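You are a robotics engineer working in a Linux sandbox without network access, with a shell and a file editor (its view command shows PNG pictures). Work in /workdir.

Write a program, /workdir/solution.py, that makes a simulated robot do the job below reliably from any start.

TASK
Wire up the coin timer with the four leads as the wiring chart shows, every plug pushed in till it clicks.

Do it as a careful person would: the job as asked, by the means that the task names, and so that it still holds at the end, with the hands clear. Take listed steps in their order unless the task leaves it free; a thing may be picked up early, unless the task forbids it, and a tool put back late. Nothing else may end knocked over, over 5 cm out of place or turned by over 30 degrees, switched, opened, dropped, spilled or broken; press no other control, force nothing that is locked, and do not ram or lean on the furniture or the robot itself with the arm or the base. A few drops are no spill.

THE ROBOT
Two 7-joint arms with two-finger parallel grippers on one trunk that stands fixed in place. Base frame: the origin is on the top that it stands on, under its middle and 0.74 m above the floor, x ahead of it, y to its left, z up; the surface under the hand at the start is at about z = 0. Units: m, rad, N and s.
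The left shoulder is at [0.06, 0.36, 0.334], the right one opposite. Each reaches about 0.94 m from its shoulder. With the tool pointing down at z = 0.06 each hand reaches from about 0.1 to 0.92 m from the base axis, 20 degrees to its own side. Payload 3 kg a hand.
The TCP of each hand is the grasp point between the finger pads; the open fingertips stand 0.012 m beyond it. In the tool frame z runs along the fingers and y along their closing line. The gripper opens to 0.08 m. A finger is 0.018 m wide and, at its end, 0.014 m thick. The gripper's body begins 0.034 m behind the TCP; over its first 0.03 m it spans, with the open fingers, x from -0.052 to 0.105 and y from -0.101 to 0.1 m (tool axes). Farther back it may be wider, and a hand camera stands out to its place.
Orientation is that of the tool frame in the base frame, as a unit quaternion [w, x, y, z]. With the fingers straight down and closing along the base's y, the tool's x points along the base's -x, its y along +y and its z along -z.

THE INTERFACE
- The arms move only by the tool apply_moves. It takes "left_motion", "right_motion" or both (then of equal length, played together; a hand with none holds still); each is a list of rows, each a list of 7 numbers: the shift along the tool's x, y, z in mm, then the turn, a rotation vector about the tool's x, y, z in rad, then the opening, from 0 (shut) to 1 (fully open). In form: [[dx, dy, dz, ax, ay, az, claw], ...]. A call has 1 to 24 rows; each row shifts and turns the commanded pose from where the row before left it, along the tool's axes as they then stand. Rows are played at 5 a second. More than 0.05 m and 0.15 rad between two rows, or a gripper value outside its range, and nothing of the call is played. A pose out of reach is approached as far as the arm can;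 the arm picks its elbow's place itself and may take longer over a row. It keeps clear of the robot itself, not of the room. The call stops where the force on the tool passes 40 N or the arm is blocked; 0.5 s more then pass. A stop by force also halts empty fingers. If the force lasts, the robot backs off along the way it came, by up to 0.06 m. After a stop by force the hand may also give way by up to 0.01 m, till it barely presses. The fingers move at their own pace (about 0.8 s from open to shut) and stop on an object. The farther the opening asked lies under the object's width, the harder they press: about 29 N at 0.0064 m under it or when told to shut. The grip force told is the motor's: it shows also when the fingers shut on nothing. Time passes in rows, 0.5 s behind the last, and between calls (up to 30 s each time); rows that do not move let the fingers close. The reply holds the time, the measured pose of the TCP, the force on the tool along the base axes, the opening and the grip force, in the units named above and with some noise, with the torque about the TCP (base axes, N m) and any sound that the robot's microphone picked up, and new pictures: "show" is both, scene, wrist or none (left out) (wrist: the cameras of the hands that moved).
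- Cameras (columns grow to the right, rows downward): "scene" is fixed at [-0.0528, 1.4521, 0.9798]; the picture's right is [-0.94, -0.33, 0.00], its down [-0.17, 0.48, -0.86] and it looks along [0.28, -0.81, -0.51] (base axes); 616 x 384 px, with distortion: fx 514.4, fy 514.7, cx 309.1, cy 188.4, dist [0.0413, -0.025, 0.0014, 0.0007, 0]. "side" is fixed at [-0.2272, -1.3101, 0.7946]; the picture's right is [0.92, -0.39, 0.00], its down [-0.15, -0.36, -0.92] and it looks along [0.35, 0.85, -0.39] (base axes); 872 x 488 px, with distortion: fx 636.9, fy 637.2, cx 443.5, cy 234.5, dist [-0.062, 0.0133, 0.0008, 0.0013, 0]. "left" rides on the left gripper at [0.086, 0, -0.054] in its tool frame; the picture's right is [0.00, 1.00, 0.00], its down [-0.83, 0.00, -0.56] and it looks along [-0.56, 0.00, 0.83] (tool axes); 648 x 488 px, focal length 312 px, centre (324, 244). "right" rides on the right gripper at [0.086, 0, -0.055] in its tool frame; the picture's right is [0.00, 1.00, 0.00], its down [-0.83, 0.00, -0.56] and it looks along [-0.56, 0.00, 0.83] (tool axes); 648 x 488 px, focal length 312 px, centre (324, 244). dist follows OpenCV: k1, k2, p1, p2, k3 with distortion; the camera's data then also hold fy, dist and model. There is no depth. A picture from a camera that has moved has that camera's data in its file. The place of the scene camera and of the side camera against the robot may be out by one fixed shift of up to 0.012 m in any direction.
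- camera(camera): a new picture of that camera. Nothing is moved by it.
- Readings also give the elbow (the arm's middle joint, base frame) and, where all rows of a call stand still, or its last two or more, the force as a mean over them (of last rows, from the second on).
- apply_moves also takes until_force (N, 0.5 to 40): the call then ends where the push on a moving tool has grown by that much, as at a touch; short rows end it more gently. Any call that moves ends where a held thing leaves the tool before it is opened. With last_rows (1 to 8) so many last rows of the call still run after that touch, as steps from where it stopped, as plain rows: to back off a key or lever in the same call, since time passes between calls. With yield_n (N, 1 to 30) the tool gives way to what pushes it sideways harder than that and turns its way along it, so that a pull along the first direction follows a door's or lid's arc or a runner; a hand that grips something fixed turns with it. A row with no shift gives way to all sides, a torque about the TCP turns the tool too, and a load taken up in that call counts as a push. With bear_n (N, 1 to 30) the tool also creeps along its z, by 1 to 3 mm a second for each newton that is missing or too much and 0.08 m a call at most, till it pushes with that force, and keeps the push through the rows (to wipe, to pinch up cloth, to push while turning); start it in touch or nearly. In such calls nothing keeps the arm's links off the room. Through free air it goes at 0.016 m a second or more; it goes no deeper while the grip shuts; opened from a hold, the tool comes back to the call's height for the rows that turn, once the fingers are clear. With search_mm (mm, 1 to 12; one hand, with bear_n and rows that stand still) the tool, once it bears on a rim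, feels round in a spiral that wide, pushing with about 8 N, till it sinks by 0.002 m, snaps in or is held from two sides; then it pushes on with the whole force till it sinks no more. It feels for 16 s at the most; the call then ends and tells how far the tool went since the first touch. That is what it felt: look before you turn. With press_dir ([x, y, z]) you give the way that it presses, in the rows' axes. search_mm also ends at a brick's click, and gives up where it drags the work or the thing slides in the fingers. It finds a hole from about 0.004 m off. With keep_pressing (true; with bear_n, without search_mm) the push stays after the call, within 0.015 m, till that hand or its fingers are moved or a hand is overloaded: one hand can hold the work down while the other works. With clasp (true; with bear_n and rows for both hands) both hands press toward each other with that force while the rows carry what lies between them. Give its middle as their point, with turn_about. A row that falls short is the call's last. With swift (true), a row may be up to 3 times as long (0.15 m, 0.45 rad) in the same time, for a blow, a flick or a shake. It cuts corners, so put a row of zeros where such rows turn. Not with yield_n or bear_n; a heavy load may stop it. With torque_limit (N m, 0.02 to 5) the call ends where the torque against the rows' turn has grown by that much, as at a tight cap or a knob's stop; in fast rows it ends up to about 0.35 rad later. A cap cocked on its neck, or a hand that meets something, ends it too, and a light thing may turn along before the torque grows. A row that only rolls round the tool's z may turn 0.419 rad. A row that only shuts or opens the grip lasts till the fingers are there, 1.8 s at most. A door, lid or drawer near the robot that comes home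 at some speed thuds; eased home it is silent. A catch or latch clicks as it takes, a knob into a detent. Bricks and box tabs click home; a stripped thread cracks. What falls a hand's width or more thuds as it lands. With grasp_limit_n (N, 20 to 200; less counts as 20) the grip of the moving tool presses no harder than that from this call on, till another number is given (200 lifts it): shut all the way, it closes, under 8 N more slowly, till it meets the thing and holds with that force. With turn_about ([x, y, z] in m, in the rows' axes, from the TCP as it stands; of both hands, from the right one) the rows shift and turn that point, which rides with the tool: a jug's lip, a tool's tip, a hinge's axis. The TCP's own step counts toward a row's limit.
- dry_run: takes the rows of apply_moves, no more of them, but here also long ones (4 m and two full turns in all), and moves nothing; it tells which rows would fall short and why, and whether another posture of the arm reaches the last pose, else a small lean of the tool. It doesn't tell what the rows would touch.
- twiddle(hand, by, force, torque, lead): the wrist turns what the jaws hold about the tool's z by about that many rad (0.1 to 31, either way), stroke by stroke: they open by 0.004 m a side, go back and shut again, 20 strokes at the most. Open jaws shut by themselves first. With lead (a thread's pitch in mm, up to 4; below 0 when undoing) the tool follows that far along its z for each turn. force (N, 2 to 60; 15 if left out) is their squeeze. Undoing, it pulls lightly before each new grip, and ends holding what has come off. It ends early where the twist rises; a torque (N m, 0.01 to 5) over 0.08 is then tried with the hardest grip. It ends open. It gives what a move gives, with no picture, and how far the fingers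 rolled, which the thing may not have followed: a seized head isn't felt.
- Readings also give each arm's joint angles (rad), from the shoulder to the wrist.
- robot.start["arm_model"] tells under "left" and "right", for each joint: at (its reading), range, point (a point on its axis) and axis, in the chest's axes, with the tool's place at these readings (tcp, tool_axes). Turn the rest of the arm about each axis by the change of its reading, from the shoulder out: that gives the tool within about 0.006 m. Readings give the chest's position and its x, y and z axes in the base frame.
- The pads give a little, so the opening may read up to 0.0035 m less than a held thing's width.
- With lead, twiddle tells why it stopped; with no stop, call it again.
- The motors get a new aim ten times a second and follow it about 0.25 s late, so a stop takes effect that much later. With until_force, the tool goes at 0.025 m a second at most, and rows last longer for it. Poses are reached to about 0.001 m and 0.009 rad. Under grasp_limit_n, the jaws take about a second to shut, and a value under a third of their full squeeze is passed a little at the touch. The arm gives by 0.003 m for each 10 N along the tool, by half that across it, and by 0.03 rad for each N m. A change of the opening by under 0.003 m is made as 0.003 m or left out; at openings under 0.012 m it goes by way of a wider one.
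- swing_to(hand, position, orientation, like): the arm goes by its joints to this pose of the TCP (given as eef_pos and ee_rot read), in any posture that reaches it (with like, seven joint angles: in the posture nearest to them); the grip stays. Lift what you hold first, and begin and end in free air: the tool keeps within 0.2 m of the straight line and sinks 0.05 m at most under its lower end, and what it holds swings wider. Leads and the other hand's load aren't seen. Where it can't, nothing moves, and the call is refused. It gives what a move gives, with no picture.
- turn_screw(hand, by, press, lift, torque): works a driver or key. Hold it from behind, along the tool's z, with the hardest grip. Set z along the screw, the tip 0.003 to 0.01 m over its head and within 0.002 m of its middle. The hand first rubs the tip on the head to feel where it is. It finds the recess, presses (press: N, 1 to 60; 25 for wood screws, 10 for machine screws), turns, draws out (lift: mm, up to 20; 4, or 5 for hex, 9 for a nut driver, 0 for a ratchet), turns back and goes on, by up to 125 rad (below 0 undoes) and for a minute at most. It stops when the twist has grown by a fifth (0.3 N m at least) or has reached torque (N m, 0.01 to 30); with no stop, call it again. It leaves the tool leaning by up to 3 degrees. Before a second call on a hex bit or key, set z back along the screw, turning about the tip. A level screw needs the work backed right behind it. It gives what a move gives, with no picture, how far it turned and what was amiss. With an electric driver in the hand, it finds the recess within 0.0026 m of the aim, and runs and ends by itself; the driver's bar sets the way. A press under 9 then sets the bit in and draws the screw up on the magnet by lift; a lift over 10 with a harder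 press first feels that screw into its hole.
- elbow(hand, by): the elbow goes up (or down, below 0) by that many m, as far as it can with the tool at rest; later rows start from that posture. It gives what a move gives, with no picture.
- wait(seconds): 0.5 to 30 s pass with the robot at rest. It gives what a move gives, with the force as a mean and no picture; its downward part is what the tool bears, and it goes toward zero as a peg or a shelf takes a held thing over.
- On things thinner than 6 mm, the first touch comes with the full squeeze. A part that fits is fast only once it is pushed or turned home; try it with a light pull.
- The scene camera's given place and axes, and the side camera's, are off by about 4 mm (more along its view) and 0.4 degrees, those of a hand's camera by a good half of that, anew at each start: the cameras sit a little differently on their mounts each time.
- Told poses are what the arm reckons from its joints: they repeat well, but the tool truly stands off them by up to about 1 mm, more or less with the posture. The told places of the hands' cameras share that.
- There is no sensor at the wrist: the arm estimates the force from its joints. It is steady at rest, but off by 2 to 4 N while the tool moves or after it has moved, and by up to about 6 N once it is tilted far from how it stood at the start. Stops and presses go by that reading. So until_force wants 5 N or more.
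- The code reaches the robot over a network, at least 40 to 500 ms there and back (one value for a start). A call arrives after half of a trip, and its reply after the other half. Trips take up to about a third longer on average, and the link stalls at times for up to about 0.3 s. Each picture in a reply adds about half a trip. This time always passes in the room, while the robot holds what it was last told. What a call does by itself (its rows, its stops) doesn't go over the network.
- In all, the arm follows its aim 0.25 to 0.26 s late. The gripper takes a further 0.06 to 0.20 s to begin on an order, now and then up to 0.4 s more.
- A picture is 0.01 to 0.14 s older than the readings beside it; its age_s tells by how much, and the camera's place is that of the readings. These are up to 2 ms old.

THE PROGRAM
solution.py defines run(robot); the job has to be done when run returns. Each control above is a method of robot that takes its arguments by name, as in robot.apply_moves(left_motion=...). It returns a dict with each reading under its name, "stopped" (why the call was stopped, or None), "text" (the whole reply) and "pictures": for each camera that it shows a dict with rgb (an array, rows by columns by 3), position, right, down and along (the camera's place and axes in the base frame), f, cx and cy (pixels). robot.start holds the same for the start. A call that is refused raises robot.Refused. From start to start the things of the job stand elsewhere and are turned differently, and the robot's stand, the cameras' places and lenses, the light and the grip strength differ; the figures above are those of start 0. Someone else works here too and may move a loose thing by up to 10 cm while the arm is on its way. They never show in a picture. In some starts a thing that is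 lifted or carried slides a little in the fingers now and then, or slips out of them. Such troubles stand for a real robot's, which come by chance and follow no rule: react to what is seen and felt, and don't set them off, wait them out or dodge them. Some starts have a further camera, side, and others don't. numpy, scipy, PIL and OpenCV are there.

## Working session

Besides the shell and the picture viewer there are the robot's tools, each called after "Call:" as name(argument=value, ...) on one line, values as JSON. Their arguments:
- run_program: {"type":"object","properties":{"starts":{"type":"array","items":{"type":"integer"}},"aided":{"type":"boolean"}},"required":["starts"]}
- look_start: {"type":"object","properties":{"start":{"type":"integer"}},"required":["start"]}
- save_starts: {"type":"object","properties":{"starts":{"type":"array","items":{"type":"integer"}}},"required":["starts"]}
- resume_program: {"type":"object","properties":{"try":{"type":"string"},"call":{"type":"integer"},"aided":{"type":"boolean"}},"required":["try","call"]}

Start 0 reads:
time: 0.0
left_eef_pos: [0.4856, 0.4238, 0.3935]
left_ee_rot: [0.001, 0.0, 1.0, 0.001]
left_force: [0.0, 0.0, 0.0]
left_moment: [0.0, 0.0, 0.0]
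left_width: 0.0801
left_finger_force: 0.0
left_joint angles: [-0.12, -0.4, -0.024, 2.327, -0.012, 1.211, -0.14]
left_elbow: [0.0131, 0.356, 0.6571]
right_eef_pos: [0.643, -0.1385, 0.395]
right_ee_rot: [0.0, 0.0, 1.0, 0.0]
right_force: [0.0, 0.0, 0.0]
right_moment: [0.0, 0.0, 0.0]
right_width: 0.0801
right_finger_force: 0.2
right_joint angles: [0.293, 0.201, 0.079, 1.646, -0.016, 1.295, 0.374]
right_elbow: [0.196, -0.3119, 0.627]
chest position: [0.0, -0.0001, 0.334]
chest axes: [[1.0, 0.0, 0.0], [0.0, 1.0, 0.0], [0.0, 0.0, 1.0]]
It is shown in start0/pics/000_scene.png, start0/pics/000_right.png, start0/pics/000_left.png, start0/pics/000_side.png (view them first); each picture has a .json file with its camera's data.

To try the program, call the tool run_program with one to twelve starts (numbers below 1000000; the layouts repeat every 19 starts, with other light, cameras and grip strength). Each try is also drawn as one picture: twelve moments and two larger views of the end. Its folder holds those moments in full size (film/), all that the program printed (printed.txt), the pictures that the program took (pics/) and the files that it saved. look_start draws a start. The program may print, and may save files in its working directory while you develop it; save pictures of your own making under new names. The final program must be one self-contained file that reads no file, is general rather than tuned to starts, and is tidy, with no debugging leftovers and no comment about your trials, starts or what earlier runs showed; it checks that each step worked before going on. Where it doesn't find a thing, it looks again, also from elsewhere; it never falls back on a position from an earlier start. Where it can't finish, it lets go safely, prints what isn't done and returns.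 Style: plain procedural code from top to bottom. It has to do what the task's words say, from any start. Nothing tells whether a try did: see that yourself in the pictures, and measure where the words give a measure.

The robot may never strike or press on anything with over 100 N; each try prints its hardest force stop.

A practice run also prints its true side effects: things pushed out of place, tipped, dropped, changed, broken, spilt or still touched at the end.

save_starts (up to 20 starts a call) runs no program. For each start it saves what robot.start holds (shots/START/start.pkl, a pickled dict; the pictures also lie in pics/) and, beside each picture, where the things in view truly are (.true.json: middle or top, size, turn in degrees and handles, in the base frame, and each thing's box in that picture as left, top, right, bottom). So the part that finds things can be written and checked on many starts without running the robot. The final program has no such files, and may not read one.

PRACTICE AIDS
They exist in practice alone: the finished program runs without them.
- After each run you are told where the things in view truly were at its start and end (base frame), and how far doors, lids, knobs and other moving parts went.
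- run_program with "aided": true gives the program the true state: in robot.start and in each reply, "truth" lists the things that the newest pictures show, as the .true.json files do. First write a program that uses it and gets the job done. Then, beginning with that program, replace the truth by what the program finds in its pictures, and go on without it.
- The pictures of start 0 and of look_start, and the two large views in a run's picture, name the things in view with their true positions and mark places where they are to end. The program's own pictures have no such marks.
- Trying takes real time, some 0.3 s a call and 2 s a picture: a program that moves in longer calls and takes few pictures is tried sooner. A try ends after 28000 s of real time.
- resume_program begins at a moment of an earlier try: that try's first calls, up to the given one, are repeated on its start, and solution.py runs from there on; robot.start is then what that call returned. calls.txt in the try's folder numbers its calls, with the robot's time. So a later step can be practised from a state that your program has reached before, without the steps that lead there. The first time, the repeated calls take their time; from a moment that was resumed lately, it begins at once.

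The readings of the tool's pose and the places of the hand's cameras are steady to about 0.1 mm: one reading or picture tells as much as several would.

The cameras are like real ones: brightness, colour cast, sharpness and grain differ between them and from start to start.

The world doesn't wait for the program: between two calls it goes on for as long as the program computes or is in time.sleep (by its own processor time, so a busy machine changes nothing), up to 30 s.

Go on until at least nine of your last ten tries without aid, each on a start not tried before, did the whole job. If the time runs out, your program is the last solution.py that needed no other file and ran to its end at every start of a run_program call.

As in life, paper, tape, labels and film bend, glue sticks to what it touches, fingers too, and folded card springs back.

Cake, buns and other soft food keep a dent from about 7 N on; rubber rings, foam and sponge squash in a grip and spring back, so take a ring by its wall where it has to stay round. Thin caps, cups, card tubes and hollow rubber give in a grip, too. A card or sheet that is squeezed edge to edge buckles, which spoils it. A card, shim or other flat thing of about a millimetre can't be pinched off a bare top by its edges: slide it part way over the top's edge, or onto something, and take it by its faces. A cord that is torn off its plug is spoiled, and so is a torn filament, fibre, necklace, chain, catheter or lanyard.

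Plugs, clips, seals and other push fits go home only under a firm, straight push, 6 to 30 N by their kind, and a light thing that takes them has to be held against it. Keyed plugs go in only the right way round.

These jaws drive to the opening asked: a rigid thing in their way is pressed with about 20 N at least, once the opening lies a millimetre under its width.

```bash
cd /workdir; ls -laR . | head -50; cat start0/pics/*.json; nproc; free -g; python3 -c "import sys,cv2,scipy,numpy;print(sys.version,cv2.__version__,scipy.__version__,numpy.__version__)"
```

```text
.:
total 16
drwxr-xr-x  4 agent agent 4096 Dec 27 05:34 .
drwxr-xr-x 22 root  root  4096 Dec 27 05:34 ..
drwxr-xr-x  2 agent agent 4096 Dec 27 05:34 pics
drwxr-xr-x  3 agent agent 4096 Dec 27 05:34 start0

./pics:
total 8
drwxr-xr-x 2 agent agent 4096 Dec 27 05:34 .
drwxr-xr-x 4 agent agent 4096 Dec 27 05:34 ..

./start0:
total 12
drwxr-xr-x 3 agent agent 4096 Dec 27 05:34 .
drwxr-xr-x 4 agent agent 4096 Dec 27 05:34 ..
drwxr-xr-x 2 agent agent 4096 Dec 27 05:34 pics

./start0/pics:
total 1868
drwxr-xr-x 2 agent agent   4096 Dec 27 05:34 .
drwxr-xr-x 3 agent agent   4096 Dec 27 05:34 ..
-rw-r--r-- 1 agent agent    193 Jan  1  1970 000_left.json
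-rw-r--r-- 1 agent agent 404747 Jan  1  1970 000_left.png
-rw-r--r-- 1 agent agent    195 Jan  1  1970 000_right.json
-rw-r--r-- 1 agent agent 398432 Jan  1  1970 000_right.png
-rw-r--r-- 1 agent agent    277 Jan  1  1970 000_scene.json
-rw-r--r-- 1 agent agent 393073 Jan  1  1970 000_scene.png
-rw-r--r-- 1 agent agent    275 Jan  1  1970 000_side.json
-rw-r--r-- 1 agent agent 685126 Jan  1  1970 000_side.png
{"position": [0.3997, 0.4239, 0.4477], "right": [0.0008, 1.0, 0.0027], "down": [0.8251, -0.0022, 0.565], "along": [0.565, 0.0018, -0.8251], "f": 312.1, "cx": 324.0, "cy": 244.0, "age_s": 0.035}{"position": [0.5582, -0.1389, 0.4493], "right": [0.0013, 1.0, 0.0015], "down": [0.8262, -0.0019, 0.5635], "along": [0.5635, 0.0005, -0.8262], "f": 312.1, "cx": 324.0, "cy": 244.0, "age_s": 0.04}{"position": [-0.0528, 1.4521, 0.9798], "right": [-0.9444, -0.3287, 0.0], "down": [-0.1686, 0.4843, -0.8585], "along": [0.2822, -0.8108, -0.5128], "f": 514.4, "cx": 309.1, "cy": 188.4, "fy": 514.7, "dist": [0.0413, -0.025, 0.0014, 0.0007, 0], "model": "radial", "age_s": 0.031}{"position": [-0.2272, -1.3101, 0.7946], "right": [0.9228, -0.3852, 0.0], "down": [-0.1518, -0.3637, -0.919], "along": [0.354, 0.8481, -0.3942], "f": 636.9, "cx": 443.5, "cy": 234.5, "fy": 637.2, "dist": [-0.062, 0.0133, 0.0008, 0.0013, 0], "model": "radial", "age_s": 0.035}2
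               total        used        free      shared  buff/cache   available
Mem:               3           0           3           0           0           3
Swap:              0           0           0
3.13.15 (main, Aug  5 2026, 12:25:43) [GCC 15.3.0] 4.12.0 1.16.1 2.3.5
```

View /workdir/start0/pics/000_scene.png

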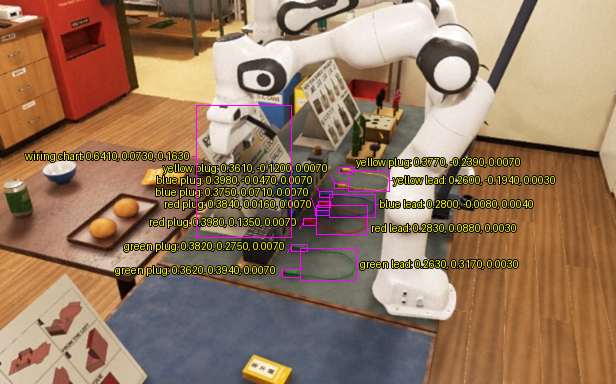

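View /workdir/start0/pics/000_right.png

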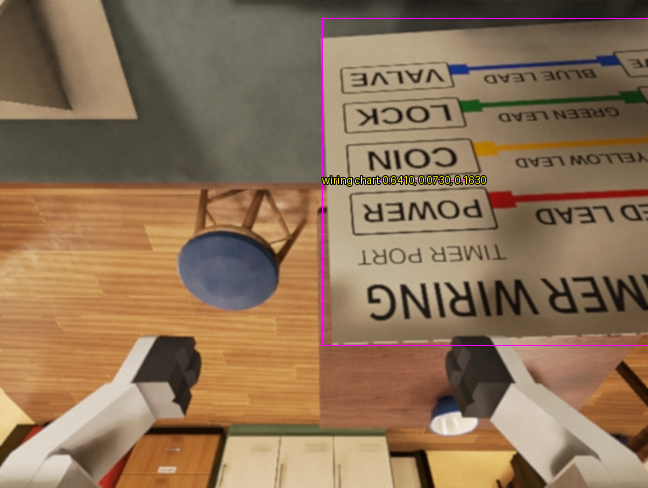

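View /workdir/start0/pics/000_left.png

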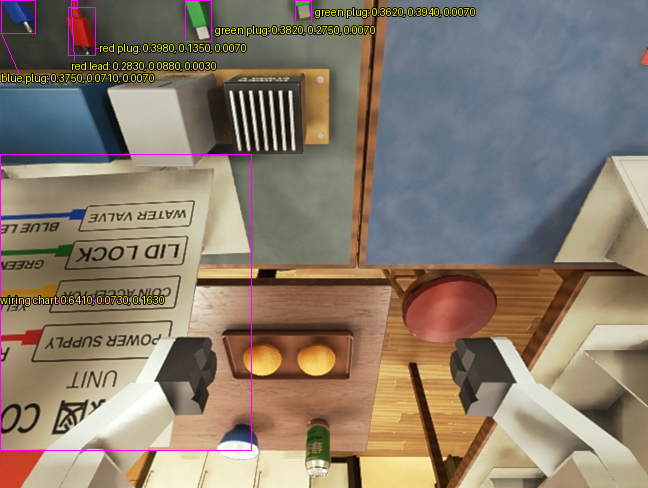

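View /workdir/start0/pics/000_side.png

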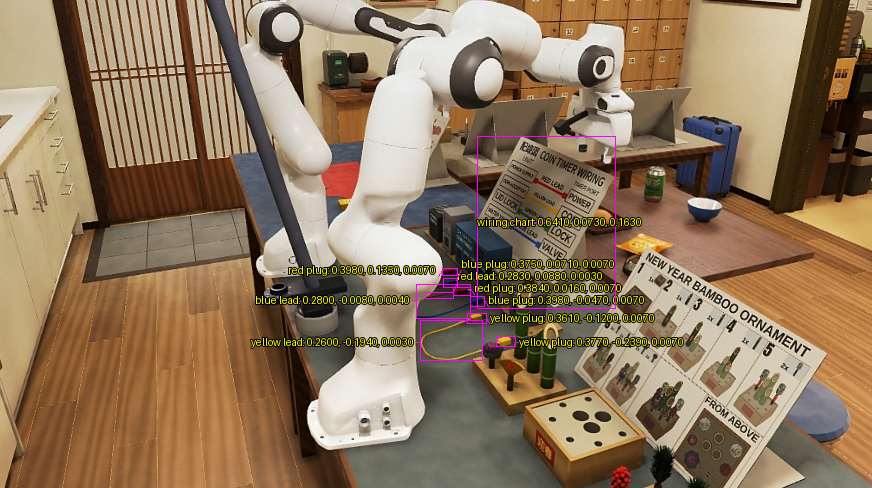

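Call:
save_starts(starts=[0,1,2,3,4,5,6,7,8,9,10,11,12,13,14,15,16,17,18])

```text
shots/0: start.pkl, pics/000_scene.true.json, pics/000_right.true.json, pics/000_left.true.json, pics/000_side.true.json
shots/1: start.pkl, pics/000_scene.true.json, pics/000_right.true.json, pics/000_left.true.json, pics/000_side.true.json
shots/2: start.pkl, pics/000_scene.true.json, pics/000_right.true.json, pics/000_left.true.json, pics/000_side.true.json
shots/3: start.pkl, pics/000_scene.true.json, pics/000_right.true.json, pics/000_left.true.json, pics/000_side.true.json
shots/4: start.pkl, pics/000_scene.true.json, pics/000_right.true.json, pics/000_left.true.json, pics/000_side.true.json
shots/5: start.pkl, pics/000_scene.true.json, pics/000_right.true.json, pics/000_left.true.json, pics/000_side.true.json
shots/6: start.pkl, pics/000_scene.true.json, pics/000_right.true.json, pics/000_left.true.json, pics/000_side.true.json
shots/7: start.pkl, pics/000_scene.true.json, pics/000_right.true.json, pics/000_left.true.json, pics/000_side.true.json
shots/8: start.pkl, pics/000_scene.true.json, pics/000_right.true.json, pics/000_left.true.json, pics/000_side.true.json
shots/9: start.pkl, pics/000_scene.true.json, pics/000_right.true.json, pics/000_left.true.json, pics/000_side.true.json
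shots/10: start.pkl, pics/000_scene.true.json, pics/000_right.true.json, pics/000_left.true.json, pics/000_side.true.json
shots/11: start.pkl, pics/000_scene.true.json, pics/000_right.true.json, pics/000_left.true.json, pics/000_side.true.json
shots/12: start.pkl, pics/000_scene.true.json, pics/000_right.true.json, pics/000_left.true.json, pics/000_side.true.json
shots/13: start.pkl, pics/000_scene.true.json, pics/000_right.true.json, pics/000_left.true.json, pics/000_side.true.json
shots/14: start.pkl, pics/000_scene.true.json, pics/000_right.true.json, pics/000_left.true.json, pics/000_side.true.json
shots/15: start.pkl, pics/000_scene.true.json, pics/000_right.true.json, pics/000_left.true.json, pics/000_side.true.json
shots/16: start.pkl, pics/000_scene.true.json, pics/000_right.true.json, pics/000_left.true.json, pics/000_side.true.json
shots/17: start.pkl, pics/000_scene.true.json, pics/000_right.true.json, pics/000_left.true.json, pics/000_side.true.json
shots/18: start.pkl, pics/000_scene.true.json, pics/000_right.true.json, pics/000_left.true.json, pics/000_side.true.json
```

```bash
cd /workdir; ls -R shots/0 shots/1; cat shots/0/pics/000_scene.true.json; echo; cat shots/0/pics/000_left.true.json; echo; python3 -c "
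import pickle
d=pickle.load(open('shots/0/start.pkl','rb'))
for k,v in d.items():
    if k=='pictures':
        for c,p in v.items(): print(c,{a:(b if a!='rgb' else b.shape) for a,b in p.items()})
    else: print(k,v)
"
```

```text
shots/0:
pics
start.pkl

shots/0/pics:
000_left.json
000_left.png
000_left.true.json
000_right.json
000_right.png
000_right.true.json
000_scene.json
000_scene.png
000_scene.true.json
000_side.json
000_side.png
000_side.true.json

shots/1:
pics
start.pkl

shots/1/pics:
000_left.json
000_left.png
000_left.true.json
000_right.json
000_right.png
000_right.true.json
000_scene.json
000_scene.png
000_scene.true.json
000_side.json
000_side.png
000_side.true.json
{"time_s": 0.0, "things": [{"name": "green lead", "centre": [0.263, 0.317, 0.003], "corners": [[0.359, 0.272, 0.007], [0.339, 0.39, 0.007], [0.205, 0.343, 0.002], [0.213, 0.276, 0.002]], "top_z": 0.007, "box": [300, 248, 356, 280]}, {"name": "green plug", "centre": [0.362, 0.394, 0.007], "size": [0.016, 0.014, 0.05], "yaw": -81.0, "tilt": 90, "foot_top_z": [0.0, 0.014], "box": [282, 269, 300, 277]}, {"name": "green plug", "centre": [0.382, 0.275, 0.007], "size": [0.016, 0.014, 0.05], "yaw": -81.0, "tilt": 90, "foot_top_z": [0.0, 0.014], "box": [291, 244, 307, 251]}, {"name": "red lead", "centre": [0.283, 0.088, 0.003], "corners": [[0.377, 0.137, 0.007], [0.245, 0.139, 0.002], [0.234, 0.046, 0.002], [0.363, 0.018, 0.007]], "top_z": 0.007, "box": [316, 205, 367, 234]}, {"name": "red plug", "centre": [0.398, 0.135, 0.007], "size": [0.016, 0.014, 0.046], "yaw": -97.0, "tilt": 90, "foot_top_z": [0.0, 0.014], "box": [303, 218, 316, 225]}, {"name": "red plug", "centre": [0.384, 0.016, 0.007], "size": [0.016, 0.014, 0.046], "yaw": -97.0, "tilt": 90, "foot_top_z": [0.0, 0.014], "box": [318, 201, 330,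 207]}, {"name": "blue lead", "centre": [0.28, -0.008, 0.004], "corners": [[0.377, -0.051, 0.007], [0.354, 0.067, 0.007], [0.221, 0.017, 0.005], [0.233, -0.055, 0.002]], "top_z": 0.007, "box": [329, 194, 375, 217]}, {"name": "blue plug", "centre": [0.375, 0.071, 0.007], "size": [0.016, 0.014, 0.046], "yaw": -79.0, "tilt": 90, "foot_top_z": [0.0, 0.014], "box": [315, 210, 329, 215]}, {"name": "blue plug", "centre": [0.398, -0.047, 0.007], "size": [0.016, 0.014, 0.046], "yaw": -79.0, "tilt": 90, "foot_top_z": [0.0, 0.014], "box": [319, 191, 332, 197]}, {"name": "yellow lead", "centre": [0.26, -0.194, 0.003], "corners": [[0.354, -0.242, 0.007], [0.339, -0.123, 0.007], [0.213, -0.149, 0.002], [0.214, -0.241, 0.002]], "top_z": 0.007, "box": [348, 171, 389, 191]}, {"name": "yellow plug", "centre": [0.361, -0.12, 0.007], "size": [0.016, 0.014, 0.05], "yaw": -83.0, "tilt": 90, "foot_top_z": [0.0, 0.014], "box": [334, 183, 348, 188]}, {"name": "yellow plug", "centre": [0.377, -0.239, 0.007], "size": [0.016, 0.014, 0.05], "yaw": -83.0, "tilt": 90, "foot_top_z": [0.0, 0.014], "box": [339, 167, 352, 173]}, {"name": "wiring chart", "centre": [0.641, 0.073, 0.163], "size": [0.42, 0.178, 0.325], "yaw": -87.0, "tilt": 0, "foot_top_z": [0.0, 0.325], "box": [196, 105, 291, 237]}]}
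{"time_s": 0.0, "things": [{"name": "green lead", "centre": [0.263, 0.317, 0.003], "corners": [[0.359, 0.272, 0.007], [0.339, 0.39, 0.007], [0.205, 0.343, 0.002], [0.213, 0.276, 0.002]], "top_z": 0.007}, {"name": "green plug", "centre": [0.362, 0.394, 0.007], "size": [0.016, 0.014, 0.05], "yaw": -81.0, "tilt": 90, "foot_top_z": [0.0, 0.014], "box": [295, 0, 311, 21]}, {"name": "green plug", "centre": [0.382, 0.275, 0.007], "size": [0.016, 0.014, 0.05], "yaw": -81.0, "tilt": 90, "foot_top_z": [0.0, 0.014], "box": [185, 0, 211, 41]}, {"name": "red lead", "centre": [0.283, 0.088, 0.003], "corners": [[0.377, 0.137, 0.007], [0.245, 0.139, 0.002], [0.234, 0.046, 0.002], [0.363, 0.018, 0.007]], "top_z": 0.007, "box": [71, 0, 77, 8]}, {"name": "red plug", "centre": [0.398, 0.135, 0.007], "size": [0.016, 0.014, 0.046], "yaw": -97.0, "tilt": 90, "foot_top_z": [0.0, 0.014], "box": [68, 7, 95, 55]}, {"name": "red plug", "centre": [0.384, 0.016, 0.007], "size": [0.016, 0.014, 0.046], "yaw": -97.0, "tilt": 90, "foot_top_z": [0.0, 0.014]}, {"name": "blue lead", "centre": [0.28, -0.008, 0.004], "corners": [[0.377, -0.051, 0.007], [0.354, 0.067, 0.007], [0.221, 0.017, 0.005], [0.233, -0.055, 0.002]], "top_z": 0.007}, {"name": "blue plug", "centre": [0.375, 0.071, 0.007], "size": [0.016, 0.014, 0.046], "yaw": -79.0, "tilt": 90, "foot_top_z": [0.0, 0.014], "box": [1, 0, 35, 33]}, {"name": "blue plug", "centre": [0.398, -0.047, 0.007], "size": [0.016, 0.014, 0.046], "yaw": -79.0, "tilt": 90, "foot_top_z": [0.0, 0.014]}, {"name": "yellow lead", "centre": [0.26, -0.194, 0.003], "corners": [[0.354, -0.242, 0.007], [0.339, -0.123, 0.007], [0.213, -0.149, 0.002], [0.214, -0.241, 0.002]], "top_z": 0.007}, {"name": "yellow plug", "centre": [0.361, -0.12, 0.007], "size": [0.016, 0.014, 0.05], "yaw":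 -83.0, "tilt": 90, "foot_top_z": [0.0, 0.014]}, {"name": "yellow plug", "centre": [0.377, -0.239, 0.007], "size": [0.016, 0.014, 0.05], "yaw": -83.0, "tilt": 90, "foot_top_z": [0.0, 0.014]}, {"name": "wiring chart", "centre": [0.641, 0.073, 0.163], "size": [0.42, 0.178, 0.325], "yaw": -87.0, "tilt": 0, "foot_top_z": [0.0, 0.325], "box": [0, 154, 251, 450]}]}
stopped None
text time: 0.0
left_eef_pos: [0.4856, 0.4238, 0.3935]
left_ee_rot: [0.001, 0.0, 1.0, 0.001]
left_force: [0.0, 0.0, 0.0]
left_moment: [0.0, 0.0, 0.0]
left_width: 0.0801
left_finger_force: 0.0
left_joint angles: [-0.12, -0.4, -0.024, 2.327, -0.012, 1.211, -0.14]
left_elbow: [0.0131, 0.356, 0.6571]
right_eef_pos: [0.643, -0.1385, 0.395]
right_ee_rot: [0.0, 0.0, 1.0, 0.0]
right_force: [0.0, 0.0, 0.0]
right_moment: [0.0, 0.0, 0.0]
right_width: 0.0801
right_finger_force: 0.2
right_joint angles: [0.293, 0.201, 0.079, 1.646, -0.016, 1.295, 0.374]
right_elbow: [0.196, -0.3119, 0.627]
chest position: [0.0, -0.0001, 0.334]
chest axes: [[1.0, 0.0, 0.0], [0.0, 1.0, 0.0], [0.0, 0.0, 1.0]]
time 0.0
left_eef_pos [0.4856, 0.4238, 0.3935]
left_ee_rot [0.001, 0.0, 1.0, 0.001]
left_force [0.0, 0.0, 0.0]
left_moment [0.0, 0.0, 0.0]
left_width 0.0801
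left_finger_force 0.0
left_joint angles [-0.12, -0.4, -0.024, 2.327, -0.012, 1.211, -0.14]
left_elbow [0.0131, 0.356, 0.6571]
right_eef_pos [0.643, -0.1385, 0.395]
right_ee_rot [0.0, 0.0, 1.0, 0.0]
right_force [0.0, 0.0, 0.0]
right_moment [0.0, 0.0, 0.0]
right_width 0.0801
right_finger_force 0.2
right_joint angles [0.293, 0.201, 0.079, 1.646, -0.016, 1.295, 0.374]
right_elbow [0.196, -0.3119, 0.627]
chest position [0.0, -0.0001, 0.334]
chest axes [[1.0, 0.0, 0.0], [0.0, 1.0, 0.0], [0.0, 0.0, 1.0]]
scene {'position': array([-0.0528,  1.4521,  0.9798]), 'right': array([-0.9444, -0.3287,  0.    ]), 'down': array([-0.1686,  0.4843, -0.8585]), 'along': array([ 0.2822, -0.8108, -0.5128]), 'f': 514.4, 'cx': 309.1, 'cy': 188.4, 'fy': 514.7, 'dist': array([ 0.0413, -0.025 ,  0.0014,  0.0007,  0.    ]), 'model': 'radial', 'age_s': 0.031, 'rgb': (384, 616, 3)}
right {'position': array([ 0.5582, -0.1389,  0.4493]), 'right': array([0.0013, 1.    , 0.0015]), 'down': array([ 0.8262, -0.0019,  0.5635]), 'along': array([ 5.635e-01,  5.000e-04, -8.262e-01]), 'f': 312.1, 'cx': 324.0, 'cy': 244.0, 'age_s': 0.04, 'rgb': (488, 648, 3)}
left {'position': array([0.3997, 0.4239, 0.4477]), 'right': array([8.0e-04, 1.0e+00, 2.7e-03]), 'down': array([ 0.8251, -0.0022,  0.565 ]), 'along': array([ 0.565 ,  0.0018, -0.8251]), 'f': 312.1, 'cx': 324.0, 'cy': 244.0, 'age_s': 0.035, 'rgb': (488, 648, 3)}
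side {'position': array([-0.2272, -1.3101,  0.7946]), 'right': array([ 0.9228, -0.3852,  0.    ]), 'down': array([-0.1518, -0.3637, -0.919 ]), 'along': array([ 0.354 ,  0.8481, -0.3942]), 'f': 636.9, 'cx': 443.5, 'cy': 234.5, 'fy': 637.2, 'dist': array([-0.062 ,  0.0133,  0.0008,  0.0013,  0.    ]), 'model': 'radial', 'age_s': 0.035, 'rgb': (488, 872, 3)}
arm_model {'left': {'at': [-0.1206, -0.39916, -0.02513, 2.32687, -0.01169, 1.21091, -0.13963], 'range': [[-2.86234, 2.86234], [-1.72788, 1.72788], [-2.86234, 2.86234], [0.10472, 3.03687], [-2.86234, 2.86234], [-0.57596, 3.12414], [-3.64774, 2.07694]], 'point': [[0.06, 0.36, 0.0], [0.06, 0.36, 0.0], [-0.0619, 0.3452, 0.2912], [0.0133, 0.3564, 0.3233], [0.398, 0.4116, 0.2663], [0.398, 0.4116, 0.2663], [0.4854, 0.424, 0.1595]], 'axis': [[0.0, 0.0, -1.0], [-0.1203, 0.9927, 0.0], [0.3858, 0.0467, -0.9214], [-0.1432, 0.9896, -0.0098], [-0.9277, -0.1308, 0.3496], [-0.1392, 0.9903, 0.0012], [-0.0025, -0.0015, 1.0]], 'slides': [False, False, False, False, False, False, False], 'tcp': [0.4856, 0.4241, 0.0595], 'tool_axes': [[-1.0, 0.0, -0.0025], [0.0, 1.0, 0.0015], [0.0025, 0.0015, -1.0]]}, 'right': {'at': [0.29234, 0.20089, 0.07802, 1.64654, -0.01606, 1.29434, 0.37367], 'range': [[-2.86234, 2.86234], [-1.72788, 1.72788], [-2.86234, 2.86234], [0.10472, 3.03687], [-2.86234, 2.86234], [-0.57596, 3.12414], [-3.64774, 2.07694]], 'point': [[0.06, -0.36, 0.0], [0.06, -0.36, 0.0], [0.1204, -0.3418, 0.3097], [0.1957, -0.3124, 0.2933], [0.5611, -0.1708, 0.268], [0.5611, -0.1708, 0.268], [0.6431, -0.1386, 0.1611]], 'axis': [[0.0, 0.0, 1.0], [-0.2883, 0.9575, 0.0], [0.1911, 0.0575, 0.9799], [-0.3605, 0.9326, 0.0155], [0.8959, 0.3508, -0.2725], [-0.3646, 0.9312, 0.0001], [0.0004, 0.0003, -1.0]], 'slides': [False, False, False, False, False,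 False, False], 'tcp': [0.6432, -0.1386, 0.0611], 'tool_axes': [[-1.0, 0.0005, -0.0004], [0.0005, 1.0, 0.0003], [0.0004, 0.0003, -1.0]]}}
```

```bash
cd /workdir; mkdir -p dev; cat > dev/mont.py <<'E'
import pickle,cv2,numpy as np,json
S=[pickle.load(open(f'shots/{i}/start.pkl','rb')) for i in range(19)]
for i,d in enumerate(S):
    T={}
    for c in d['pictures']:
        for t in json.load(open(f'shots/{i}/pics/000_{c}.true.json'))['things']:
            if 'lead' in t['name']: continue
            T[(t['name'],tuple(t['centre']))]=t.get('yaw')
    print(i,d['left_eef_pos'],d['right_eef_pos'],d['left_ee_rot'],{c:(p['rgb'].shape,p['f'],np.round(p['position'],2).tolist()) for c,p in d['pictures'].items()})
    print('   ',' '.join(f"{k[0]}{k[1][:2]}@{v}" for k,v in T.items()))
for cam in ['scene','side','left','right']:
    ims=[]
    for i,d in enumerate(S):
        if cam in d['pictures']:
            im=cv2.resize(d['pictures'][cam]['rgb'][...,::-1],(480,320))
        else: im=np.zeros((320,480,3),np.uint8)
        im=im.copy();cv2.putText(im,str(i),(5,25),0,1,(0,255,255),2);ims.append(im)
    ims.append(ims[0]*0)
    cv2.imwrite(f'dev/m_{cam}.jpg',np.vstack([np.hstack(ims[r*4:r*4+4]) for r in range(5)]))
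E
python3 dev/mont.py
```

```text
0 [0.4856, 0.4238, 0.3935] [0.643, -0.1385, 0.395] [0.001, 0.0, 1.0, 0.001] {'scene': ((384, 616, 3), 514.4, [-0.05, 1.45, 0.98]), 'right': ((488, 648, 3), 312.1, [0.56, -0.14, 0.45]), 'left': ((488, 648, 3), 312.1, [0.4, 0.42, 0.45]), 'side': ((488, 872, 3), 636.9, [-0.23, -1.31, 0.79])}
    green plug(0.362, 0.394)@-81.0 green plug(0.382, 0.275)@-81.0 red plug(0.398, 0.135)@-97.0 red plug(0.384, 0.016)@-97.0 blue plug(0.375, 0.071)@-79.0 blue plug(0.398, -0.047)@-79.0 yellow plug(0.361, -0.12)@-83.0 yellow plug(0.377, -0.239)@-83.0 wiring chart(0.641, 0.073)@-87.0
1 [0.4669, 0.4197, 0.3065] [0.5328, -0.0187, 0.4048] [0.0, 0.0, 1.0, 0.0] {'scene': ((384, 616, 3), 507.3, [0.14, 0.76, 0.68]), 'right': ((488, 648, 3), 312.1, [0.45, -0.02, 0.46]), 'left': ((488, 648, 3), 312.1, [0.38, 0.42, 0.36]), 'side': ((488, 872, 3), 636.9, [-0.15, 0.12, 1.31])}
    green plug(0.407, 0.3)@-119.0 green plug(0.349, 0.195)@-119.0 red plug(0.394, 0.248)@-116.0 red plug(0.341, 0.14)@-116.0 blue plug(0.368, 0.085)@-89.0 blue plug(0.37, -0.035)@-89.0 yellow plug(0.336, -0.13)@-120.0 yellow plug(0.276, -0.234)@-120.0 wiring chart(0.627, 0.124)@-92.0
2 [0.456, 0.3246, 0.31] [0.4802, -0.0672, 0.3769] [0.0, -0.001, 1.0, 0.0] {'scene': ((384, 616, 3), 514.4, [-0.32, -0.45, 0.4]), 'right': ((488, 648, 3), 312.1, [0.4, -0.07, 0.43]), 'left': ((488, 648, 3), 312.1, [0.37, 0.32, 0.36]), 'side': ((488, 872, 3), 540.6, [-0.04, 0.06, 1.0])}
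    green plug(0.377, 0.444)@-79.0 green plug(0.401, 0.326)@-79.0 red plug(0.327, 0.208)@-98.0 red plug(0.326, 0.086)@-101.0 blue plug(0.345, 0.154)@-72.0 blue plug(0.38, 0.039)@-72.0 yellow plug(0.404, -0.038)@-97.0 yellow plug(0.39, -0.157)@-97.0 wiring chart(0.615, 0.005)@-90.0 tall bamboo(0.365, -0.33)@-55.0
3 [0.4659, 0.428, 0.3465] [0.6103, -0.1022, 0.3054] [0.0, 0.001, 1.0, 0.0] {'scene': ((384, 616, 3), 497.2, [0.03, 0.77, 0.71]), 'right': ((488, 648, 3), 312.1, [0.53, -0.1, 0.36]), 'left': ((488, 648, 3), 312.1, [0.38, 0.43, 0.4]), 'side': ((488, 872, 3), 636.9, [0.01, 0.12, 1.39])}
    green plug(0.351, 0.292)@-76.0 green plug(0.382, 0.176)@-77.0 red plug(0.337, 0.231)@-89.0 red plug(0.339, 0.111)@-89.0 blue plug(0.377, 0.072)@-80.0 blue plug(0.405, -0.045)@-77.0 yellow plug(0.377, 0.0)@-115.0 yellow plug(0.339, -0.117)@-113.0 wiring chart(0.641, 0.117)@-89.0 tall bamboo(0.365, -0.33)@-55.0 desk bell(0.89, -0.06)@-90.0 short bamboo(0.365, -0.385)@-140.0
4 [0.4934, 0.3433, 0.3318] [0.5149, -0.1007, 0.3194] [-0.001, 0.001, 1.0, 0.0] {'scene': ((384, 616, 3), 451.1, [0.04, 0.72, 0.64]), 'right': ((488, 648, 3), 312.1, [0.43, -0.1, 0.37]), 'left': ((488, 648, 3), 312.1, [0.41, 0.34, 0.39]), 'side': ((488, 872, 3), 537.3, [0.11, -0.67, 0.53])}
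    green plug(0.381, 0.296)@-109.0 green plug(0.343, 0.182)@-106.0 red plug(0.33, 0.233)@-81.0 red plug(0.339, 0.105)@-83.0 blue plug(0.351, 0.062)@-90.0 blue plug(0.352, -0.058)@-90.0 yellow plug(0.403, -0.104)@-122.0 yellow plug(0.339, -0.205)@-122.0 wiring chart(0.625, 0.094)@-87.0 tall bamboo(0.365, -0.33)@-55.0 short bamboo(0.365, -0.385)@-140.0 purple kale rosette(0.29, -0.345)@-90.0
5 [0.4369, 0.5087, 0.347] [0.6229, -0.0328, 0.331] [0.0, 0.0, 1.0, 0.0] {'scene': ((384, 616, 3), 514.4, [0.11, 0.76, 0.85]), 'right': ((488, 648, 3), 312.1, [0.54, -0.03, 0.38]), 'left': ((488, 648, 3), 312.1, [0.35, 0.51, 0.4]), 'side': ((488, 872, 3), 539.9, [0.1, 0.11, 1.06])}
    green plug(0.339, 0.48)@-84.0 green plug(0.352, 0.361)@-82.0 red plug(0.393, 0.317)@-116.0 red plug(0.343, 0.207)@-116.0 blue plug(0.412, 0.224)@-123.0 blue plug(0.347, 0.123)@-123.0 yellow plug(0.311, 0.04)@-50.0 yellow plug(0.388, -0.052)@-50.0 wiring chart(0.629, 0.153)@-89.0 tall bamboo(0.365, -0.28)@-55.0
6 [0.5194, 0.406, 0.3103] [0.5867, -0.1205, 0.3125] [0.0, 0.0, 1.0, 0.0] {'scene': ((384, 616, 3), 478.0, [0.09, 0.69, 0.78]), 'right': ((488, 648, 3), 312.1, [0.5, -0.12, 0.37]), 'left': ((488, 648, 3), 312.1, [0.43, 0.41, 0.36]), 'side': ((488, 872, 3), 636.9, [-0.36, 2.05, 0.62])}
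    green plug(0.422, 0.435)@-97.0 green plug(0.407, 0.316)@-97.0 red plug(0.387, 0.274)@-77.0 red plug(0.413, 0.157)@-77.0 blue plug(0.36, 0.089)@-111.0 blue plug(0.318, -0.023)@-111.0 yellow plug(0.233, -0.09)@-72.0 yellow plug(0.27, -0.204)@-72.0 wiring chart(0.632, 0.175)@-94.0 tall bamboo(0.365, -0.33)@-55.0 desk bell(0.89, -0.06)@-90.0 short bamboo(0.365, -0.385)@-140.0
7 [0.4169, 0.3135, 0.3578] [0.6068, -0.0609, 0.3501] [0.0, 0.0, 1.0, 0.0] {'scene': ((384, 616, 3), 454.8, [0.21, -0.58, 0.68]), 'right': ((488, 648, 3), 312.1, [0.52, -0.06, 0.4]), 'left': ((488, 648, 3), 312.1, [0.33, 0.31, 0.41]), 'side': ((488, 872, 3), 636.9, [-0.01, 0.01, 1.37])}
    green plug(0.389, 0.403)@-104.0 green plug(0.36, 0.286)@-104.0 red plug(0.298, 0.204)@-85.0 red plug(0.309, 0.083)@-86.0 blue plug(0.341, 0.151)@-63.0 blue plug(0.397, 0.045)@-63.0 yellow plug(0.302, 0.018)@-89.0 yellow plug(0.305, -0.102)@-88.0 wiring chart(0.623, 0.156)@-90.0 desk bell(0.89, -0.06)@-90.0 tall bamboo(0.365, -0.33)@-55.0
8 [0.4486, 0.4651, 0.3074] [0.4762, 0.0919, 0.3878] [-0.001, 0.001, 1.0, 0.0] {'scene': ((384, 616, 3), 514.4, [0.12, -0.54, 0.49]), 'right': ((488, 648, 3), 312.1, [0.39, 0.09, 0.44]), 'left': ((488, 648, 3), 312.1, [0.36, 0.47, 0.36]), 'side': ((488, 872, 3), 636.9, [0.11, 0.22, 1.02])}
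    green plug(0.385, 0.5)@-86.0 green plug(0.394, 0.38)@-86.0 red plug(0.392, 0.223)@-93.0 red plug(0.387, 0.103)@-93.0 blue plug(0.385, 0.139)@-85.0 blue plug(0.394, 0.019)@-85.0 yellow plug(0.294, 0.112)@-88.0 yellow plug(0.301, -0.008)@-87.0 wiring chart(0.637, 0.134)@-92.0
9 [0.5267, 0.3653, 0.3378] [0.5249, -0.0463, 0.3921] [0.0, 0.0, 1.0, 0.0] {'scene': ((384, 616, 3), 514.4, [0.1, 1.03, 0.89]), 'right': ((488, 648, 3), 312.1, [0.44, -0.05, 0.45]), 'left': ((488, 648, 3), 312.1, [0.44, 0.37, 0.39]), 'side': ((488, 872, 3), 476.9, [0.09, -0.02, 1.04])}
    green plug(0.388, 0.313)@-90.0 green plug(0.383, 0.193)@-93.0 red plug(0.393, 0.28)@-90.0 red plug(0.391, 0.16)@-91.0 blue plug(0.337, 0.09)@-112.0 blue plug(0.292, -0.021)@-112.0 yellow plug(0.383, -0.132)@-79.0 yellow plug(0.407, -0.249)@-79.0 wiring chart(0.648, 0.072)@-92.0 tall bamboo(0.365, -0.33)@-55.0
10 [0.5685, 0.3152, 0.3512] [0.5929, -0.2134, 0.4087] [0.001, 0.0, 1.0, 0.0] {'scene': ((384, 616, 3), 378.6, [0.25, -0.62, 0.77]), 'right': ((488, 648, 3), 312.1, [0.51, -0.21, 0.46]), 'left': ((488, 648, 3), 312.1, [0.48, 0.32, 0.41]), 'side': ((488, 872, 3), 636.9, [-0.11, -1.39, 0.83])}
    green plug(0.391, 0.376)@-123.0 green plug(0.326, 0.276)@-123.0 red plug(0.326, 0.183)@-61.0 red plug(0.384, 0.078)@-61.0 blue plug(0.331, -0.014)@-56.0 blue plug(0.397, -0.114)@-56.0 yellow plug(0.372, -0.184)@-113.0 yellow plug(0.324, -0.294)@-113.0 wiring chart(0.64, 0.056)@-88.0 tall bamboo(0.365, -0.38)@-55.0
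11 [0.4925, 0.4304, 0.3289] [0.5634, -0.0312, 0.3064] [0.0, 0.001, 1.0, 0.0] {'scene': ((384, 616, 3), 290.1, [-0.09, -0.0, 0.88]), 'right': ((488, 648, 3), 312.1, [0.48, -0.03, 0.36]), 'left': ((488, 648, 3), 312.1, [0.41, 0.43, 0.38]), 'side': ((488, 872, 3), 604.5, [0.25, 0.89, 0.51])}
    green plug(0.38, 0.309)@-76.0 green plug(0.407, 0.192)@-77.0 red plug(0.36, 0.248)@-80.0 red plug(0.363, 0.133)@-80.0 blue plug(0.369, 0.056)@-107.0 blue plug(0.334, -0.058)@-107.0 yellow plug(0.316, -0.108)@-94.0 yellow plug(0.309, -0.227)@-94.0 wiring chart(0.624, 0.003)@-91.0 tall bamboo(0.365, -0.33)@-55.0 desk bell(0.89, -0.06)@-90.0
12 [0.4275, 0.5243, 0.3593] [0.4848, 0.0189, 0.3228] [0.0, 0.001, 1.0, 0.0] {'scene': ((384, 616, 3), 491.5, [0.11, 0.72, 0.83]), 'right': ((488, 648, 3), 312.1, [0.4, 0.02, 0.38]), 'left': ((488, 648, 3), 312.1, [0.34, 0.52, 0.41]), 'side': ((488, 872, 3), 504.6, [0.15, -0.62, 0.47])}
    green plug(0.321, 0.469)@-53.0 green plug(0.393, 0.373)@-53.0 red plug(0.367, 0.182)@-102.0 red plug(0.342, 0.065)@-105.0 blue plug(0.381, 0.114)@-101.0 blue plug(0.357, -0.003)@-101.0 yellow plug(0.269, -0.054)@-81.0 yellow plug(0.288, -0.172)@-81.0 wiring chart(0.639, 0.099)@-88.0 tall bamboo(0.365, -0.28)@-55.0
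13 [0.4534, 0.4958, 0.3082] [0.6323, -0.0407, 0.3187] [0.0, 0.0, 1.0, 0.0] {'scene': ((384, 616, 3), 423.0, [0.19, 0.81, 0.75]), 'right': ((488, 648, 3), 312.1, [0.55, -0.04, 0.37]), 'left': ((488, 648, 3), 312.1, [0.37, 0.5, 0.36]), 'side': ((488, 872, 3), 467.7, [0.1, -0.02, 1.01])}
    green plug(0.363, 0.476)@-73.0 green plug(0.397, 0.361)@-73.0 red plug(0.359, 0.292)@-80.0 red plug(0.38, 0.174)@-80.0 blue plug(0.317, 0.233)@-70.0 blue plug(0.362, 0.122)@-69.0 yellow plug(0.31, -0.028)@-95.0 yellow plug(0.3, -0.148)@-95.0 wiring chart(0.634, 0.126)@-95.0 tall bamboo(0.365, -0.28)@-55.0 chestnut jelly bar(0.29, 0.79)@-95.0
14 [0.4619, 0.3825, 0.3163] [0.5507, -0.1081, 0.394] [0.0, 0.0, 1.0, 0.0] {'scene': ((384, 616, 3), 445.4, [0.35, -0.52, 0.83]), 'right': ((488, 648, 3), 312.1, [0.46, -0.11, 0.45]), 'left': ((488, 648, 3), 312.1, [0.38, 0.38, 0.37]), 'side': ((488, 872, 3), 562.4, [0.12, 0.13, 1.06])}
    green plug(0.347, 0.428)@-67.0 green plug(0.384, 0.316)@-66.0 red plug(0.365, 0.236)@-109.0 red plug(0.351, 0.111)@-114.0 blue plug(0.393, 0.055)@-82.0 blue plug(0.409, -0.064)@-82.0 yellow plug(0.388, -0.157)@-103.0 yellow plug(0.361, -0.274)@-103.0 wiring chart(0.635, 0.124)@-95.0 tall bamboo(0.365, -0.33)@-55.0
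15 [0.4349, 0.4623, 0.3862] [0.5342, 0.01, 0.3657] [0.0, 0.0, 1.0, 0.0] {'scene': ((384, 616, 3), 458.8, [0.1, 0.77, 0.73]), 'right': ((488, 648, 3), 312.1, [0.45, 0.01, 0.42]), 'left': ((488, 648, 3), 312.1, [0.35, 0.46, 0.44]), 'side': ((488, 872, 3), 421.2, [0.04, -0.02, 0.99])}
    green plug(0.357, 0.341)@-127.0 green plug(0.285, 0.245)@-127.0 red plug(0.409, 0.265)@-93.0 red plug(0.403, 0.145)@-93.0 blue plug(0.319, 0.107)@-80.0 blue plug(0.34, -0.011)@-80.0 yellow plug(0.292, -0.055)@-74.0 yellow plug(0.325, -0.17)@-74.0 wiring chart(0.639, 0.14)@-91.0 tall bamboo(0.365, -0.28)@-55.0
16 [0.4728, 0.4493, 0.3613] [0.6183, -0.0527, 0.305] [0.0, 0.0, 1.0, 0.0] {'scene': ((384, 616, 3), 327.7, [0.01, -0.27, 0.9]), 'right': ((488, 648, 3), 312.1, [0.53, -0.05, 0.36]), 'left': ((488, 648, 3), 312.1, [0.39, 0.45, 0.42]), 'side': ((488, 872, 3), 539.6, [0.11, 0.89, 0.44])}
    green plug(0.291, 0.389)@-53.0 green plug(0.363, 0.293)@-53.0 red plug(0.342, 0.22)@-110.0 red plug(0.3, 0.108)@-111.0 blue plug(0.347, 0.17)@-61.0 blue plug(0.404, 0.065)@-61.0 yellow plug(0.312, -0.115)@-106.0 yellow plug(0.279, -0.231)@-106.0 wiring chart(0.63, 0.095)@-91.0 desk bell(0.89, -0.06)@-90.0 tall bamboo(0.365, -0.33)@-55.0
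17 [0.5497, 0.3307, 0.369] [0.6327, -0.1934, 0.314] [0.0, 0.0, 1.0, 0.0] {'scene': ((384, 616, 3), 514.4, [0.15, 0.63, 0.82]), 'right': ((488, 648, 3), 312.1, [0.55, -0.19, 0.37]), 'left': ((488, 648, 3), 312.1, [0.46, 0.33, 0.42]), 'side': ((488, 872, 3), 636.9, [-0.07, 0.01, 1.38])}
    green plug(0.232, 0.251)@-75.0 green plug(0.264, 0.136)@-78.0 red plug(0.337, 0.182)@-80.0 red plug(0.32, 0.062)@-76.0 blue plug(0.313, -0.006)@-126.0 blue plug(0.246, -0.105)@-126.0 yellow plug(0.306, -0.199)@-127.0 yellow plug(0.234, -0.295)@-127.0 wiring chart(0.595, 0.107)@-89.0 desk bell(0.84, -0.11)@-90.0 tall bamboo(0.315, -0.38)@-55.0
18 [0.4232, 0.386, 0.3997] [0.6381, -0.0059, 0.3148] [-0.002, -0.001, 1.0, 0.0] {'scene': ((384, 616, 3), 514.4, [-0.15, 1.39, 1.11]), 'right': ((488, 648, 3), 312.1, [0.55, -0.01, 0.37]), 'left': ((488, 648, 3), 312.1, [0.34, 0.39, 0.45]), 'side': ((488, 872, 3), 555.0, [0.07, 0.94, 0.38])}
    green plug(0.404, 0.489)@-93.0 green plug(0.396, 0.369)@-93.0 red plug(0.321, 0.146)@-54.0 red plug(0.4, 0.055)@-56.0 blue plug(0.361, 0.108)@-71.0 blue plug(0.385, -0.01)@-74.0 yellow plug(0.402, -0.105)@-116.0 yellow plug(0.35, -0.213)@-116.0 wiring chart(0.636, 0.121)@-95.0 tall bamboo(0.365, -0.28)@-55.0
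```

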